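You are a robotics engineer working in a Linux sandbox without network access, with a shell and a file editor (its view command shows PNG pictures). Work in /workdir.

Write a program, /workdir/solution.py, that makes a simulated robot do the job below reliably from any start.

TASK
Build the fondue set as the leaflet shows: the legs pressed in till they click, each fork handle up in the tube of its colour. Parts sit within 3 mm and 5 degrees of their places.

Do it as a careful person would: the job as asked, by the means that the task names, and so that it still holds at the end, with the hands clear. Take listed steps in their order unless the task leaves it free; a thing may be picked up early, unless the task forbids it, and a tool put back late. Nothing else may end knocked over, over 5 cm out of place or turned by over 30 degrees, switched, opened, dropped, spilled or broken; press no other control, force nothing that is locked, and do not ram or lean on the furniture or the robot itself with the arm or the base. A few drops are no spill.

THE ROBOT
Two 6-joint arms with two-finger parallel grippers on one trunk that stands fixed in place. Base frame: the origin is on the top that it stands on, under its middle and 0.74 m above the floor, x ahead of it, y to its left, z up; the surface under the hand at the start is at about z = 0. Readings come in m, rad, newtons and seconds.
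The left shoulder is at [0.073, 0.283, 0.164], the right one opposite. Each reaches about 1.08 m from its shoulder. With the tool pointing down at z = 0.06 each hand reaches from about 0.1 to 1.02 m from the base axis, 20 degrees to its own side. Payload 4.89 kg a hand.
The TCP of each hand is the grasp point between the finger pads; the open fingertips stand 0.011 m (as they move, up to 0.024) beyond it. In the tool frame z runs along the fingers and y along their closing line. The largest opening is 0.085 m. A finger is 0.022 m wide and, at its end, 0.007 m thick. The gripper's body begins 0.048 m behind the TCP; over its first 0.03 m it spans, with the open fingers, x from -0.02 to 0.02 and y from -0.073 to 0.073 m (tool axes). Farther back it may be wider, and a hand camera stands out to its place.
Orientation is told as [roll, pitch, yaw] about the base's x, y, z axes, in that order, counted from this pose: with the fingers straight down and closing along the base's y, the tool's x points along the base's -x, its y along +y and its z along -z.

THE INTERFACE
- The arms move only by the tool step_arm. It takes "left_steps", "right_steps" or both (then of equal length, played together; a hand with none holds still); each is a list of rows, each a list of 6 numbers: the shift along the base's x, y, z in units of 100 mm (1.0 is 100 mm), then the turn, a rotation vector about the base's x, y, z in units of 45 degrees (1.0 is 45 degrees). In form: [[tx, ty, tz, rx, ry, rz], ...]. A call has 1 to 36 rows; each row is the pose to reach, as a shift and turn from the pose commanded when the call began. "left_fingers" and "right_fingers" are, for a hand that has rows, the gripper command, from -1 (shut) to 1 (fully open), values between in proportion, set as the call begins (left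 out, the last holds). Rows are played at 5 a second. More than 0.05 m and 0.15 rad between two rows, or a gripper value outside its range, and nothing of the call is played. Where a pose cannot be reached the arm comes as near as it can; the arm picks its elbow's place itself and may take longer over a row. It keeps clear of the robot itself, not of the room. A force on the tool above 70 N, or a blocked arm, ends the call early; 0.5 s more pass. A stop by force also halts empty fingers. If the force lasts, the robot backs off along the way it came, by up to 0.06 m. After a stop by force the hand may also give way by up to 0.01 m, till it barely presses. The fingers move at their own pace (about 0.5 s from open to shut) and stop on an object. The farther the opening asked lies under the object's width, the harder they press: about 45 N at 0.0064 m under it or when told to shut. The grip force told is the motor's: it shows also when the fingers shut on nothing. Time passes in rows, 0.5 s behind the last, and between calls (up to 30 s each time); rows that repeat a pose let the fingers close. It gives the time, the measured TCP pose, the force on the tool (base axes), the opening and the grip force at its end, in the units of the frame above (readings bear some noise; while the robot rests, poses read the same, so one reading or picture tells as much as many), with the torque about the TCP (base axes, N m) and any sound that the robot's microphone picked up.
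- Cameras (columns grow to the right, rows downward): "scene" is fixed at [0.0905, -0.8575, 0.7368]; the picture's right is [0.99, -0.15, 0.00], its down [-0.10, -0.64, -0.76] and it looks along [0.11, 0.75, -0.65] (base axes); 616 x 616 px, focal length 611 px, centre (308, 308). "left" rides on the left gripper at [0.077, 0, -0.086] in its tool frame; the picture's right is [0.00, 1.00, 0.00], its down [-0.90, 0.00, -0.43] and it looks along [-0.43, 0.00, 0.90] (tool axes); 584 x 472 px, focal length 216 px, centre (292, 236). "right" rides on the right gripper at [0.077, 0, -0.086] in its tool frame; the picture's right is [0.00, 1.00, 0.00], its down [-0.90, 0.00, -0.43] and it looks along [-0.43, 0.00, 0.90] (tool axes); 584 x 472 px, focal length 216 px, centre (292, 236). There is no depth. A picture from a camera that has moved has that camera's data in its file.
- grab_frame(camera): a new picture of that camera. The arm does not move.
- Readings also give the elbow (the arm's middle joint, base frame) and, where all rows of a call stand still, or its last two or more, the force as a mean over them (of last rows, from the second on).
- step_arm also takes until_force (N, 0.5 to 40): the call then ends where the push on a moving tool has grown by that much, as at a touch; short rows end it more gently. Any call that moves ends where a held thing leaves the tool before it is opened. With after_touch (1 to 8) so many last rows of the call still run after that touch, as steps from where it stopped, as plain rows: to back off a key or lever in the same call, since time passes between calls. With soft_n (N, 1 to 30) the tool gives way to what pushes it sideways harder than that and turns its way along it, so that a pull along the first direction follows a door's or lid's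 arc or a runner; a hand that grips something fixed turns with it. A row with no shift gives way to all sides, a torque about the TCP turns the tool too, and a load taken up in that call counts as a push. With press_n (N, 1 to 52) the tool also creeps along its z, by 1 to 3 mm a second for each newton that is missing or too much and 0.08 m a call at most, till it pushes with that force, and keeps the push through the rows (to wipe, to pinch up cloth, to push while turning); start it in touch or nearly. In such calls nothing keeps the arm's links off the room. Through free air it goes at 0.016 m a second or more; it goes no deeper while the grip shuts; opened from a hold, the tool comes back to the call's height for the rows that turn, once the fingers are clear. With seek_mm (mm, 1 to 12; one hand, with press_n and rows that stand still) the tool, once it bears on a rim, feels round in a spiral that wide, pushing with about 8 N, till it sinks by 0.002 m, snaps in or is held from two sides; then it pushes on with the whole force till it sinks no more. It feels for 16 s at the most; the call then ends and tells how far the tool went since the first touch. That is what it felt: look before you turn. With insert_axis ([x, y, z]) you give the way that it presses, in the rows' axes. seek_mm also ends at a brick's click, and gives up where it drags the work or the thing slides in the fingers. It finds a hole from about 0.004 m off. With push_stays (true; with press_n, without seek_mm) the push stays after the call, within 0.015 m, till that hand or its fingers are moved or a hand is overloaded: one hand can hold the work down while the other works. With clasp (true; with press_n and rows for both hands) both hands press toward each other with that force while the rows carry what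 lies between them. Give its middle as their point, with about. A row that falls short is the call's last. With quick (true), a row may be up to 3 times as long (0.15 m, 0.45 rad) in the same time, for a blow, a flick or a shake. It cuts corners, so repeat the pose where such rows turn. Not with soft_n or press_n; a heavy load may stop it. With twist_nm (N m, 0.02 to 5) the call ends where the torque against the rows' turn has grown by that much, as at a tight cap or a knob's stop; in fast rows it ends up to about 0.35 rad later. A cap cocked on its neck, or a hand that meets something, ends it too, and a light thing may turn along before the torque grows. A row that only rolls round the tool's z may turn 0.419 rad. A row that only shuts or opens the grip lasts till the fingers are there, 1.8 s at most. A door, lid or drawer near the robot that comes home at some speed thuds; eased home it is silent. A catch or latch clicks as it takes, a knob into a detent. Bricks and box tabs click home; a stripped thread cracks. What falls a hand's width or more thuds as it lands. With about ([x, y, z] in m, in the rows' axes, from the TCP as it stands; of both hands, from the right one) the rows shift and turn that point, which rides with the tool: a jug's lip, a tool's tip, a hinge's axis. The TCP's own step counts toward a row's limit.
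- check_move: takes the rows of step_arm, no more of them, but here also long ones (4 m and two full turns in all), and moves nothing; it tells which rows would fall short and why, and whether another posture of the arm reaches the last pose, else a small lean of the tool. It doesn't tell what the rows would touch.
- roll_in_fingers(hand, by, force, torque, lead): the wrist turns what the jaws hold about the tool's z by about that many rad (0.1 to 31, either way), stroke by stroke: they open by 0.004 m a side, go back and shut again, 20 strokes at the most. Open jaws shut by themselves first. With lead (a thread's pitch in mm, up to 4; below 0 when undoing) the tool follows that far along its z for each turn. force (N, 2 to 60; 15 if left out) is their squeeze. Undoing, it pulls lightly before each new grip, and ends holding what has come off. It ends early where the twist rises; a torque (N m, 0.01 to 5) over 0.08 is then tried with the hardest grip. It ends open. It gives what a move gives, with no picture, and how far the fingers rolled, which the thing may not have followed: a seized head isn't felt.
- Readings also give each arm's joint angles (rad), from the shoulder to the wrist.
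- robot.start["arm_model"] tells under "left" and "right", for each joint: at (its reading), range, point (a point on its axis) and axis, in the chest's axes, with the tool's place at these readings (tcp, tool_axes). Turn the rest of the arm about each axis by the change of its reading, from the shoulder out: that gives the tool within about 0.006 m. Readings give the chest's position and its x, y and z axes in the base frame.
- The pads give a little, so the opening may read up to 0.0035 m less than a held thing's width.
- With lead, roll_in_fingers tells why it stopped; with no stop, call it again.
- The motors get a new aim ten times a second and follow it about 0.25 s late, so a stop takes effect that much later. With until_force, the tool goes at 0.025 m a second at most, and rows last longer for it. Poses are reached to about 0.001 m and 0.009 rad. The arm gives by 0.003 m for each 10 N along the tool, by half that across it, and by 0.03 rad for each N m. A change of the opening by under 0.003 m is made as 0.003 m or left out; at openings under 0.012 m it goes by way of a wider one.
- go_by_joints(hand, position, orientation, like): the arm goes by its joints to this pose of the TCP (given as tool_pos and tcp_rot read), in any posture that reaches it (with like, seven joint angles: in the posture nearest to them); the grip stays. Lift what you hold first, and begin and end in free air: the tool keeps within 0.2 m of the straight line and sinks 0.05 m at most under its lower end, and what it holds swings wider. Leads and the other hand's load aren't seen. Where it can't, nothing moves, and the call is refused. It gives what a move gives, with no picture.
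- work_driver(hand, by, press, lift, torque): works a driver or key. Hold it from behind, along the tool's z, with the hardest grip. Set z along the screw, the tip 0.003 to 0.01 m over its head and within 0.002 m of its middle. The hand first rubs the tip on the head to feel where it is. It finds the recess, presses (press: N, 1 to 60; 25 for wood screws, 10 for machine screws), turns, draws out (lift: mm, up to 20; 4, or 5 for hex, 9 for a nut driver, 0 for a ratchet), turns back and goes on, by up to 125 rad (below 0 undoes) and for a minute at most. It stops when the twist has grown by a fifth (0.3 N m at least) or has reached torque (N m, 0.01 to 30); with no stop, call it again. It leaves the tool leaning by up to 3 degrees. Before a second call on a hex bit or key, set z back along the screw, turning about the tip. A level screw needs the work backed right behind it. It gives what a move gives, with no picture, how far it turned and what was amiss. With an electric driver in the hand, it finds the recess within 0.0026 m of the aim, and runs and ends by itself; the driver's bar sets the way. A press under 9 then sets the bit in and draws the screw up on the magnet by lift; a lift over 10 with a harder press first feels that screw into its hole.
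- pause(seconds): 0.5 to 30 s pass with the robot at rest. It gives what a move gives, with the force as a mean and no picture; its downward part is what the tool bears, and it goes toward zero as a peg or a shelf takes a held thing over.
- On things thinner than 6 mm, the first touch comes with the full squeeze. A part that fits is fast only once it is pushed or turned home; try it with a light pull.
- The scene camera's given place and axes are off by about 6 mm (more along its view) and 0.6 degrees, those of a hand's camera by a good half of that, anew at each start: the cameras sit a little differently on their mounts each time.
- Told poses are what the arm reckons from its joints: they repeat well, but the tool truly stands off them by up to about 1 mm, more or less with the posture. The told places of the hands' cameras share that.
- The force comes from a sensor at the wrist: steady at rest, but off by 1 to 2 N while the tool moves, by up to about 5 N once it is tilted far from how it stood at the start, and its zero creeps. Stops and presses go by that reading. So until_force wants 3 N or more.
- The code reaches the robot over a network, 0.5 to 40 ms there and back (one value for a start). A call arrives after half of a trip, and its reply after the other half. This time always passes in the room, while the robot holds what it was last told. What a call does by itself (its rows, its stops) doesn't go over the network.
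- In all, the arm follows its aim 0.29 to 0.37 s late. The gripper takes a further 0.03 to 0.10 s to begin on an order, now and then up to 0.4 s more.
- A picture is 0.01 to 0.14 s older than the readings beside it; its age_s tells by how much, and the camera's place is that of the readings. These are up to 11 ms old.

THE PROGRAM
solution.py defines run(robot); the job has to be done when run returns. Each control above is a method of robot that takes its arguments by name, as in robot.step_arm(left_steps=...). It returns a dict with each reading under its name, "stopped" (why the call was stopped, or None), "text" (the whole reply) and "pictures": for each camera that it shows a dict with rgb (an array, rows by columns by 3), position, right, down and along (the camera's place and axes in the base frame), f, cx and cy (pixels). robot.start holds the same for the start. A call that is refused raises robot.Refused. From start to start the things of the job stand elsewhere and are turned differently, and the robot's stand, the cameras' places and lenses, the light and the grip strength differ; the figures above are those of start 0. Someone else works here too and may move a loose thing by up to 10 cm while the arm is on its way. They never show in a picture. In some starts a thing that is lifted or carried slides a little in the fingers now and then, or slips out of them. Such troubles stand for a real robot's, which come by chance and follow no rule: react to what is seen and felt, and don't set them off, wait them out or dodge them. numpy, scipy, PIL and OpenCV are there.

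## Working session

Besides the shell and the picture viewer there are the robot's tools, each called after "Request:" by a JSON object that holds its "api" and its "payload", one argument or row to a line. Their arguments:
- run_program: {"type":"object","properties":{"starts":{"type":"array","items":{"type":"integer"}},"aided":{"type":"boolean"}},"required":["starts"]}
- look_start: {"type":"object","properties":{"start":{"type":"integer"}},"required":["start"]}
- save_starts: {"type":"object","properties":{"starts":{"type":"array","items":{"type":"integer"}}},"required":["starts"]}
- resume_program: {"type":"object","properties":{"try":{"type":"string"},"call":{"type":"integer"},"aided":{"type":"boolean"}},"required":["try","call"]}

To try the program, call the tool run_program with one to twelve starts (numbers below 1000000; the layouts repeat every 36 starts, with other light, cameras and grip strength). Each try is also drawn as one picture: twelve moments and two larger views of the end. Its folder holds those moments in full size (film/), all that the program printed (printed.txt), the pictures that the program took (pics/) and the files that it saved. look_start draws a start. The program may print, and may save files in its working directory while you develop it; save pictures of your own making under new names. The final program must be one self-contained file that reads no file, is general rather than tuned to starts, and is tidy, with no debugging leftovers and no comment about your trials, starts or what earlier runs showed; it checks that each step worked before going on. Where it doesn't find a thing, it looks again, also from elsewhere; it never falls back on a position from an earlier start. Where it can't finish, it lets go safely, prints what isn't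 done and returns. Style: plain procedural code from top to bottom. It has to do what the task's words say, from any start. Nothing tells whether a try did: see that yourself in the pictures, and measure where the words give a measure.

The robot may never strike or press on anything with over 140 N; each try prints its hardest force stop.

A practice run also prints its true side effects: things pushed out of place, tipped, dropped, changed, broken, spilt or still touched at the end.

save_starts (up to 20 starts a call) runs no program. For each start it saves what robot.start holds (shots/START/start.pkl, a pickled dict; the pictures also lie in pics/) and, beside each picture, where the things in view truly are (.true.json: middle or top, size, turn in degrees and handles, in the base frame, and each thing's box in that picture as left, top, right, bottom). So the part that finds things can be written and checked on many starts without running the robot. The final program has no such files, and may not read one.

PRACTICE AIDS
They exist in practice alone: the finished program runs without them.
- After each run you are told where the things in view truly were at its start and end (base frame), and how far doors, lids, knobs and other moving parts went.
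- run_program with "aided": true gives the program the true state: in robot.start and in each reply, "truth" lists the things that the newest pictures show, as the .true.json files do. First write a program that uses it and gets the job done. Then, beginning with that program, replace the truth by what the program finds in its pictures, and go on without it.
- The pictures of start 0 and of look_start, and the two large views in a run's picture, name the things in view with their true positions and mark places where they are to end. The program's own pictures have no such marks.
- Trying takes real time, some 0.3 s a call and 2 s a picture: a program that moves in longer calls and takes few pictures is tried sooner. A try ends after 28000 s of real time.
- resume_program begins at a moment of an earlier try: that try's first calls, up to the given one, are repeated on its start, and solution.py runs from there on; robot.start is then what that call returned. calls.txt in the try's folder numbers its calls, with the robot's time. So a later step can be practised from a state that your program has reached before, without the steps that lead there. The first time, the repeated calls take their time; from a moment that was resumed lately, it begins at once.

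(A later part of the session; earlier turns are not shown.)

```bash
cd /workdir; cat dev/src/80_work.py dev/src/90_run.py; cat dev/ed.py; cat dev/build.sh
```

```text
# ---------------------------------------------------------------- taking a part and putting it in its place

# The height over its seat at which a part is still clear of what takes it.
ENTRY = {"cup": 0.012, "tin": 0.024, "crown": 0.016, "leg": 0.024, "ring": 0.014, "pot": 0.016, "fork": 0.060}
DOWN = [0, 0, -1]
# A fork stands on so small a foot that it often tips against its tube's rim when it is let go.
FORK_PLACINGS = 20


def place_of(name):
    """A part's place in the board's frame."""
    kind = kind_of(name)
    spot = SOCKETS[LEGS.index(name)] if kind == "leg" else TUBES[name.split()[0]] if kind == "fork" else (0, 0)
    return shift(*spot, SEAT[kind])


def target_of(name):
    """Where to put a part; tin and crown go halfway toward the part that takes them."""
    holder = state["aboard"].get({"tin": "cup", "crown": "tin"}.get(name), np.eye(4))
    return state["where"]["board"] @ shift(*holder[:2, 3] / 2) @ place_of(name)


def note_aboard(name, pose):
    state["where"][name], state["aboard"][name] = pose, inverse(state["where"]["board"]) @ pose
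    state["fallen"].discard(name)


def holding(name, hand):
    return abs(gap_of(hand) - GRIP[kind_of(name)][0]) < 0.0035


def let_go(name, hand):
    set_fingers(hand, GRIP[kind_of(name)][1])
    state["held"] = ()
    rise(hand, 0.07, step=0.02, rest=1)


def lose(name, hand):
    """Opens the hand, takes it up and notes that a part which isn't on the board has to be looked for."""
    if state["held"]:
        state["slipped"][kind_of(name)] = state["aim"][hand]
    let_go(name, hand)
    if name not in state["aboard"]:
        forget(name)
        state["lost"] = True


def note_missing(name, hand):
    """Notes that a part isn't where it was thought to be; if that was on the board, it has fallen."""
    state["missed"][name].append(state["where"][name])
    if name in state["aboard"]:
        state["slipped"][kind_of(name)] = state["aim"][hand]
    state["lost"] = True
    forget(name)


def between_pads(in_tool):
    """A rod's pose in the tool frame once the pads have pressed it flat between them."""
    axis = in_tool[:3, 2]
    pose = small_pose([0, 0, 0, *np.cross(axis, unit(axis * [1, 0, 1]))]) @ shift(*-in_tool[:3, 3]) @ in_tool
    return shift(in_tool[0, 3], 0, in_tool[2, 3]) @ pose


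def grip(name, hand, grasp, view):
    """Takes hold of the part that the hand is above and sets it upright; gives its pose in the tool frame, or None."""
    kind, where = kind_of(name), state["where"]
    planned, pose = stance(name, where[name]), locate(name, [view], where[name], any_turn=True)
    if pose is None:
        return note_missing(name, hand)
    where[name] = pose
    if np.linalg.norm(turn_between(stance(name, pose), planned)) > 0.15:
        return None
    pick = stance(name, pose) @ grasp
    straight(hand, raised(pick, GRIP[kind][4] - 0.01), gap=opening_for(name))
    arrived = straight(hand, pick, step=0.005, rest=2, until_force=8)
    if not arrived and name in state["fallen"] and tool_pose(hand)[2, 3] < pick[2, 3] + 0.003:
        arrived = rise(hand, 0.001, rest=2)
    seen = locate(name, [view, look(hand)], pose)
    if seen is None or np.linalg.norm((stance(name, seen) @ grasp - pick)[:2, 3]) > 0.005:
        state["missed"][name].append(pose)
        return lose(name, hand)
    where[name] = seen
    if not arrived:
        return let_go(name, hand)
    set_fingers(hand, 0.0)
    if not holding(name, hand):
        note_missing(name, hand)
        return let_go(name, hand)
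    view, tool, outline = look(hand), tool_pose(hand), "round pot" if name == "pot" else full_outline(name, seen)
    pose = tool @ between_pads(inverse(tool) @ seen) if name in RODS else locate(name, [view], seen, 0.006)
    if pose is None:
        return lose(name, hand)
    state["held outline"] = as_seen(view, OUTLINES[outline if lying(pose) else "held " + outline], pose) if name in RODS else OUTLINES[outline]
    in_tool, state["held"] = inverse(tool) @ pose, (name,)
    where[name] = pose if name in state["fallen"] else stance(name, pose)
    if name in RODS:
        straight(hand, where[name] @ inverse(in_tool), step=0.002, rest=2)
    return in_tool


def lift_out(name, hand):
    """Lifts the gripped part; tells whether it came free and is still in the hand."""
    kind, pick = kind_of(name), state["aim"][hand]
    free = name not in RODS or straight(hand, raised(pick, 0.03), step=0.004, until_force=6)
    if not free and holding(name, hand) and name in LEGS and name in state["aboard"]:
        state["done"].add(name)
    if free:
        straight(hand, raised(pick, GRIP[kind][4]), step=0.015, rest=1)
    if not holding(name, hand):
        return lose(name, hand)
    if free and in_rack(name):
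        free = agreement(look(hand), OUTLINES[kind + " hole"], state["where"][name], 0.4 * NEARBY)[0].max() > 0.3
    if not free:
        straight(hand, pick, step=0.004, until_force=6)
        if name not in state["fallen"]:
            return let_go(name, hand)
        state["missed"][name].append(state["where"][name])
        return lose(name, hand)
    state["aboard"].pop(name, None)
    return True


def carry(name, hand, in_tool, target):
    """Takes the held part to above the target; gives how it is turned against the target, or None."""
    for _, release in best_release(hand, name, in_tool, target)[:12:3]:
        if holding(name, hand) and travel(hand, [raised(release, GRIP[kind_of(name)][5]), release], load=(name, in_tool)):
            return inverse(target) @ release @ in_tool
    return None


def lower(name, hand, release):
    """Lowers the held part onto its seat, feeling round if it lands on a rim; tells whether it got there."""
    low_enough = release[2, 3] + (0.5 if name in FORKS else 0.35) * ENTRY[kind_of(name)]
    straight(hand, raised(release, -0.016), step=0.002, until_force=5)
    if holding(name, hand) and tool_pose(hand)[2, 3] > low_enough:
        play(hand, [state["aim"][hand]] * 2, press_n=8, seek_mm=4, insert_axis=DOWN)
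        rise(hand, 0.002)
        straight(hand, shift(*state["aim"][hand][:2, 3] - release[:2, 3], -0.016) @ release, step=0.002, until_force=5)
    return tool_pose(hand)[2, 3] < low_enough and holding(name, hand)


def set_down(name, hand, in_tool, spot):
    """Sets the held part down at this spot, or else where the hand is; it will have to be looked at again."""
    spin = carry(name, hand, in_tool, spot)
    if spin is None and holding(name, hand):
        rise(hand, -0.4, step=0.01, until_force=5)
    arrived = spin is not None and lower(name, hand, spot @ spin @ inverse(in_tool))
    lose(name, hand)
    if arrived:
        note_landed(name, spot)


def put(name, hand, in_tool):
    """Brings the held part onto its seat and keeps hold of it; tells whether that worked. If not, it is put back."""
    kind = kind_of(name)
    for _ in range(3):
        spin = carry(name, hand, in_tool, target_of(name))
        if spin is None:
            break
        for _ in range(2):
            view, tool = look(hand), tool_pose(hand)
            in_tool = held_pose(name, view, tool, in_tool)
            in_place = locate_board(view, (name, tool @ in_tool))
            release = target_of(name) @ spin @ inverse(in_tool)
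            if not in_place or not straight(hand, raised(release, ENTRY[kind]), step=0.005, rest=1, until_force=6):
                break
        else:
            if lower(name, hand, release):
                return True
        if not holding(name, hand):
            if in_place:
                note_aboard(name, target_of(name))
            break
        rise(hand, max(raised(release, GRIP[kind][5])[2, 3] - state["aim"][hand][2, 3], 0.01), step=0.01)
        if not in_place:
            score, board = find_board([masked(look(hand), [part_shape(name, tool_pose(hand) @ in_tool)])])
            if score < LEAST_RATING["board"]:
                break
            set_board(board)
    set_down(name, hand, in_tool, stance(name, state["where"][name]))
    return False


def press_home(name, hand, clicks):
    """Presses a leg into its socket with the shut fingers on its point; tells whether it clicked."""
    if state["clicks"] == clicks:
        set_fingers(hand, 0.024)
        tool = state["aim"][hand].copy()
        clear = 0.005 + 0.011 * np.sin(lean_of(tool))
        tool[:3, 3] = apply(target_of(name), [0, 0, SIZE["leg"][1] + clear]) - fingertip_reach(0.0) * tool[:3, 2]
        straight(hand, tool, step=0.015)
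        set_fingers(hand, 0.0)
        rise(hand, -clear - 0.006, step=0.002, until_force=6)
    for force in (20, 35, 50):
        if state["clicks"] == clicks:
            play(hand, [state["aim"][hand]] * 3, press_n=force, insert_axis=DOWN)
    rise(hand, 0.0001)
    return state["clicks"] > clicks


def check_place(name, view):
    """Looks whether a part on the board stands in its place, and notes where it is."""
    pose = locate(name, [view], state["where"][name], any_turn=True) if locate_board(view) else None
    # A fork that lies across its tube can look somewhat like one that stands in it.
    if pose is None or name in FORKS and score_of(view, name, pose) < 0.37:
        return False
    note_aboard(name, pose)
    on_board, middle = state["aboard"][name], shift(z=SIZE[kind_of(name)][1] / 2)
    askew = abs(wrapped(yaw_of(on_board), PERIOD[name])) if name in PERIOD else 0.0
    # A fork that won't stay upright may rest against its tube's rim.
    limit = 0.0025 if name not in FORKS else 0.002 if state["placings"].count(name) < FORK_PLACINGS else 0.007
    return apart(on_board @ middle, place_of(name) @ middle) < limit and askew < 0.05


def install(name, hand, grasp, stopover):
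    """One attempt at a part, with the hand above it; tells whether the part is in its place now."""
    view = look(hand)
    if name in state["aboard"] and name not in LEGS and check_place(name, view):
        return True
    state["tried"][name].append((hand, state["aim"][hand]))
    in_tool, clicks = grip(name, hand, grasp, view), state["clicks"]
    in_tube = name in FORKS and name in state["aboard"]
    if in_tool is None or not (in_tube or lift_out(name, hand)):
        return False
    if stopover is not None:
        set_down(name, hand, in_tool, stopover)
        return False
    if not (in_tube or put(name, hand, in_tool)):
        return False
    note_aboard(name, target_of(name))
    state["placings"].append(name)
    if name in FORKS:
        state["tried"][name].clear()
    # The fingers can't press a leg from a steep slant; it is gripped anew for that.
    clicked = name in LEGS and (state["clicks"] > clicks or -state["aim"][hand][2, 2] > 0.78) and press_home(name, hand, clicks)
    let_go(name, hand)
    return clicked if name in LEGS else check_place(name, look(hand))


# ---------------------------------------------------------------- the job

STAGES = (("cup",), ("tin",), ("crown",), LEGS, ("ring",), ("pot",), FORKS)


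def start_up(robot):
    state.clear()
    state.update(robot=robot, reading=robot.start, where={}, aboard={}, done=set(), slipped={}, fallen=set(), lost=False, held=(), clicks=0, placings=[],
                 tried={name: [] for name in PARTS}, missed={name: [] for name in PARTS},
                 mount={hand: np.eye(4) for hand in HANDS}, calibrated=set(),
                 base={hand: np.array(robot.start["arm_model"][hand]["point"][0]) * [1, 1, 0] for hand in HANDS})
    state["aim"] = {hand: tool_pose(hand) for hand in HANDS}


def still_to_do(names):
    """The parts that aren't in place; those that will stand in a shoulder's way come last."""
    def room(name):
        return min(apart(target_of(name), shift(*base)) for base in state["base"].values())
    return sorted((name for name in names if name not in state["done"]), key=room, reverse=True)


def attempt(names):
    """Makes one attempt at the first of these parts that is in sight and in reach; tells whether there was one."""
    for name in names:
        if name not in state["where"]:
            continue
        tumbled = name not in RODS and lying(state["where"][name])
        choice, stopover = None if tumbled else choose_grasp(name, target_of(name)), None
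        if not choice and name not in state["aboard"] and (name not in RODS or lying(state["where"][name])):
            choice, stopover = choose_stopover(name)
        if choice:
            hand, grasp, trip = choice
            if not take_trip(hand, trip, FULL_GAP):
                state["tried"][name].append((hand, stance(name, state["where"][name]) @ grasp))
                draw_back()
            elif install(name, hand, grasp, stopover):
                state["done"].add(name)
            return True
    return False


def do_stage(names):
    """Puts these parts in place, in any order; tells whether that worked."""
    calibrate_hands()
    idle = 0
    for _ in range(6 + sum(FORK_PLACINGS + 4 if name in FORKS else 6 for name in names)):
        if not still_to_do(names) or idle > 2:
            break
        if idle or state["lost"]:
            survey(names)
        idle = 0 if attempt(still_to_do(names)) else idle + 1
    return not still_to_do(names)


def build():
    survey(PARTS)
    if "board" not in state["where"]:
        return
    if not all(do_stage(names) for names in STAGES):
        return
    for _ in range(3):
        # A last look at the parts that later moves could have disturbed, till none needs touching.
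        placings = len(state["placings"])
        state["done"] -= {"pot", *FORKS}
        if not do_stage(("pot", *FORKS)) or len(state["placings"]) == placings:
            return


def run(robot):
    start_up(robot)
    if all(unfold(hand) for hand in HANDS):
        build()
        draw_back()
    left_over = [name for names in STAGES for name in names if name not in state["done"]]
    print("Not done, these parts are not in place: " + ", ".join(left_over) if left_over else "The fondue set is built.")
def sub(f,a,b,n=1):
    f='/workdir/dev/src/'+f if '/' not in f else f
    s=open(f).read(); assert s.count(a)>=1,(f,a); open(f,'w').write(s.replace(a,b) if n==0 else s.replace(a,b,n))
def func(f,name,new):
    import re
    f='/workdir/dev/src/'+f if '/' not in f else f
    s=open(f).read(); a=s.index('def '+name+'('); m=re.search(r'\n\n\n|\n\n\Z|\n\Z',s[a:]); 
    s=s[:a]+new.strip('\n')+s[a+m.start():] if new.strip() else s[:a]+s[a+m.end():]
    open(f,'w').write(s)
def within(f,name,a,b):
    f='/workdir/dev/src/'+f if '/' not in f else f
    s=open(f).read(); i=s.index('def '+name+'('); j=(s+'\n\n\n').index('\n\n\n',i); assert a in s[i:j],(name,a); open(f,'w').write(s[:i]+s[i:j].replace(a,b)+s[j:])
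#!/bin/sh
cd /workdir
if [ -z "$1" ]; then cat dev/src/*.py > solution.py
elif [ "$1" = debug ]; then cat dev/src/*.py dev/debug.py > solution.py
else cat dev/src/*.py "$1" dev/debug.py > solution.py; fi
python3 -m py_compile solution.py && wc -l solution.py
```

```bash
cd /workdir; rm -rf dev/src_pre_tidy; cp -r dev/src dev/src_pre_tidy; which black autopep8 yapf pyflakes flake8 pycodestyle 2>/dev/null; python3 -c "import black" ; python3 -c "import pyflakes"; awk 'length>120 {print FILENAME":"FNR": "$0}' dev/src/*.py | sed 's#dev/src/##' | cut -c1-60; grep -n least_squares dev/*.py | head
```

```text
20_arm.py:60:     bend = np.arccos(np.clip((forward ** 2 + r
20_arm.py:121:                            ball_row(shoulder 
20_arm.py:129:     return (np.sqrt(np.maximum(squares - 2 * 
30_plan.py:36:     room = np.min([block_gaps(np.concatenate(
30_plan.py:38:                    ball_gaps(whole, TRUNK) - 
30_plan.py:65:             if room[1:].min() >= min(0, max(r
30_plan.py:71:     """The range that the first joint can tur
30_plan.py:89:                          for swing in swings 
30_plan.py:102:         route = find_route(hand, routes[-1][
40_move.py:35:     state["clicks"] += sum("snap" in line or 
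40_move.py:60:         if np.linalg.norm(following[:3, 3] - 
40_move.py:84:     """Whether the arm neither reaches back o
40_move.py:90:     """Brings the arm to face forward, high u
50_outlines.py:5: HUES = {"red": (0, 35), "orange": (14, 40)
50_outlines.py:20:     return edge_rows([*spot, height] + ra
50_outlines.py:30:     return np.concatenate([circle(radius,
50_outlines.py:31:                            circle(radius,
50_outlines.py:44:     return [ends(TUBE_RADIUS, BOARD_TOP, 
50_outlines.py:49:     collar = [circle(COLLAR_RADIUS, COLLA
50_outlines.py:55:         board += [circle(SOCKET_RADIUS, S
50_outlines.py:59:     cup = [circle(0.0282, 0.0237, "any", 
50_outlines.py:70:         "lying tin": tin + [sides(0.0234,
50_outlines.py:77:         "lying leg": [sides(0.0069, 0.0, 
50_outlines.py:78:         "leg hole": [circle(0.0075, RACK_
50_outlines.py:81:         outlines[colour + " handle"] = [s
50_outlines.py:83:         fork = outlines[colour + " handle
50_outlines.py:85:         outlines["held " + colour + " for
50_outlines.py:87:         outlines["lying " + colour + " fo
52_vision.py:27:     for points in sorted((apply(inverse(cam
52_vision.py:39:     links = [(0.015, half + 0.004, tip - 0.
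52_vision.py:40:     fingers = [apply(tool, [(k * x, sign * 
52_vision.py:51:     return apply(pose, np.concatenate([circ
52_vision.py:57:     view = {"hand": hand, "told": pose, "fo
52_vision.py:58:             "maps": paint_maps(rgb), "colou
52_vision.py:68:     return make_view(hand, reply["pictures"
52_vision.py:76:     """Where the outline lies in the pictur
52_vision.py:90:     numbers = np.clip(pixels[1] + 0.5, 0, h
52_vision.py:91:     shown = (abs(points[2]) < view["sight"]
52_vision.py:107:     """Finds the edge near each piece of t
52_vision.py:113:         x, y = np.moveaxis((pixels + aside
52_vision.py:114:         painted = painted + map_coordinate
52_vision.py:115:         colours = colours + np.array([map_
52_vision.py:126:     return points[good], (normals * per_pi
52_vision.py:152:             rows.append(np.hstack([local, 
52_vision.py:171:         scores = [agreement(view, mixed[:c
54_find.py:9: LEAST_RATING = {"board": 0.24, "cup": 0.42, "t
54_find.py:10: LEAST_SCORE = {"board": 0.17, "cup": 0.33, "t
54_find.py:17:     return {"ring": "round ring", "pot": "rou
54_find.py:29:     return [turn("z", yaw) for yaw in np.aran
54_find.py:33:     """How well the outline shows near the po
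54_find.py:51:     """The places on the table where the outl
54_find.py:77:     pose = refine_fallen(name, views, plain_o
54_find.py:82:         pose = max((pose @ variant for varian
54_find.py:90:     options = [] if known is None else [(rati
54_find.py:124:                 pose = max((pose @ variant f
54_find.py:140:     """Where a part that has slipped from th
54_find.py:143:     on_side = [flat_pose(0, 0, yaw, radius +
54_find.py:148:                      for lean, count in ((0,
54_find.py:152:         searches += [("lying " + name, origi
54_find.py:178:     far = max(x + abs(np.cos(yaw)) * length 
54_find.py:191:     """Notes where the board and the loose p
54_find.py:264:         views, pose = [view], search(view, O
54_find.py:273:         pose = fit(views, OUTLINES[outline],
54_find.py:282:     x, y, _ = tops[agreement(view, OUTLINES[
54_find.py:308:     slides = 0.00075 * np.stack(np.meshgrid(
60_grasp.py:15:     """The tool's pose in the frame of an up
60_grasp.py:61:     grasps = [(shift(z=0.017 if middle == np
60_grasp.py:65:     return [(spin @ shift(z=SIZE[kind][1]) @
60_grasp.py:91:     poses = np.array([target @ alike @ inver
60_grasp.py:97:     """Extra costs of tool poses at a part: 
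60_grasp.py:151:     """Whether the part could be taken on f
60_grasp.py:165:                           for x, y, _ in gr
60_grasp.py:167:         merits = np.minimum(rooms, 0.08) - 
70_survey.py:22:     return look_round(hand, swing, np.clip(
70_survey.py:40:     """Looks closely, where an arm can, at 
70_survey.py:83:             pose = fit(views, OUTLINES["boa
80_work.py:93:     state["held outline"] = as_seen(view, OUT
80_work.py:126:         if holding(name, hand) and travel(ha
80_work.py:235:     clicked = name in LEGS and (state["click
90_run.py:8:     state.update(robot=robot, reading=robot.sta
90_run.py:75:     print("Not done, these parts are not in pl
dev/measure.py:3:from scipy.optimize import least_squares
dev/measure.py:48:        r=least_squares(res,v0,loss='cauchy',f_scale=.4,x_scale=1e-3); G,m=un(r.x)
dev/vt.py:53:            r=least_squares(lambda x:np.r_[E-J@x,.3*x[1]],[0,0],loss='cauchy',f_scale=.4)Traceback (most recent call last):
  File "<string>", line 1, in <module>
    import black
ModuleNotFoundError: No module named 'black'
Traceback (most recent call last):
  File "<string>", line 1, in <module>
    import pyflakes
ModuleNotFoundError: No module named 'pyflakes'
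```

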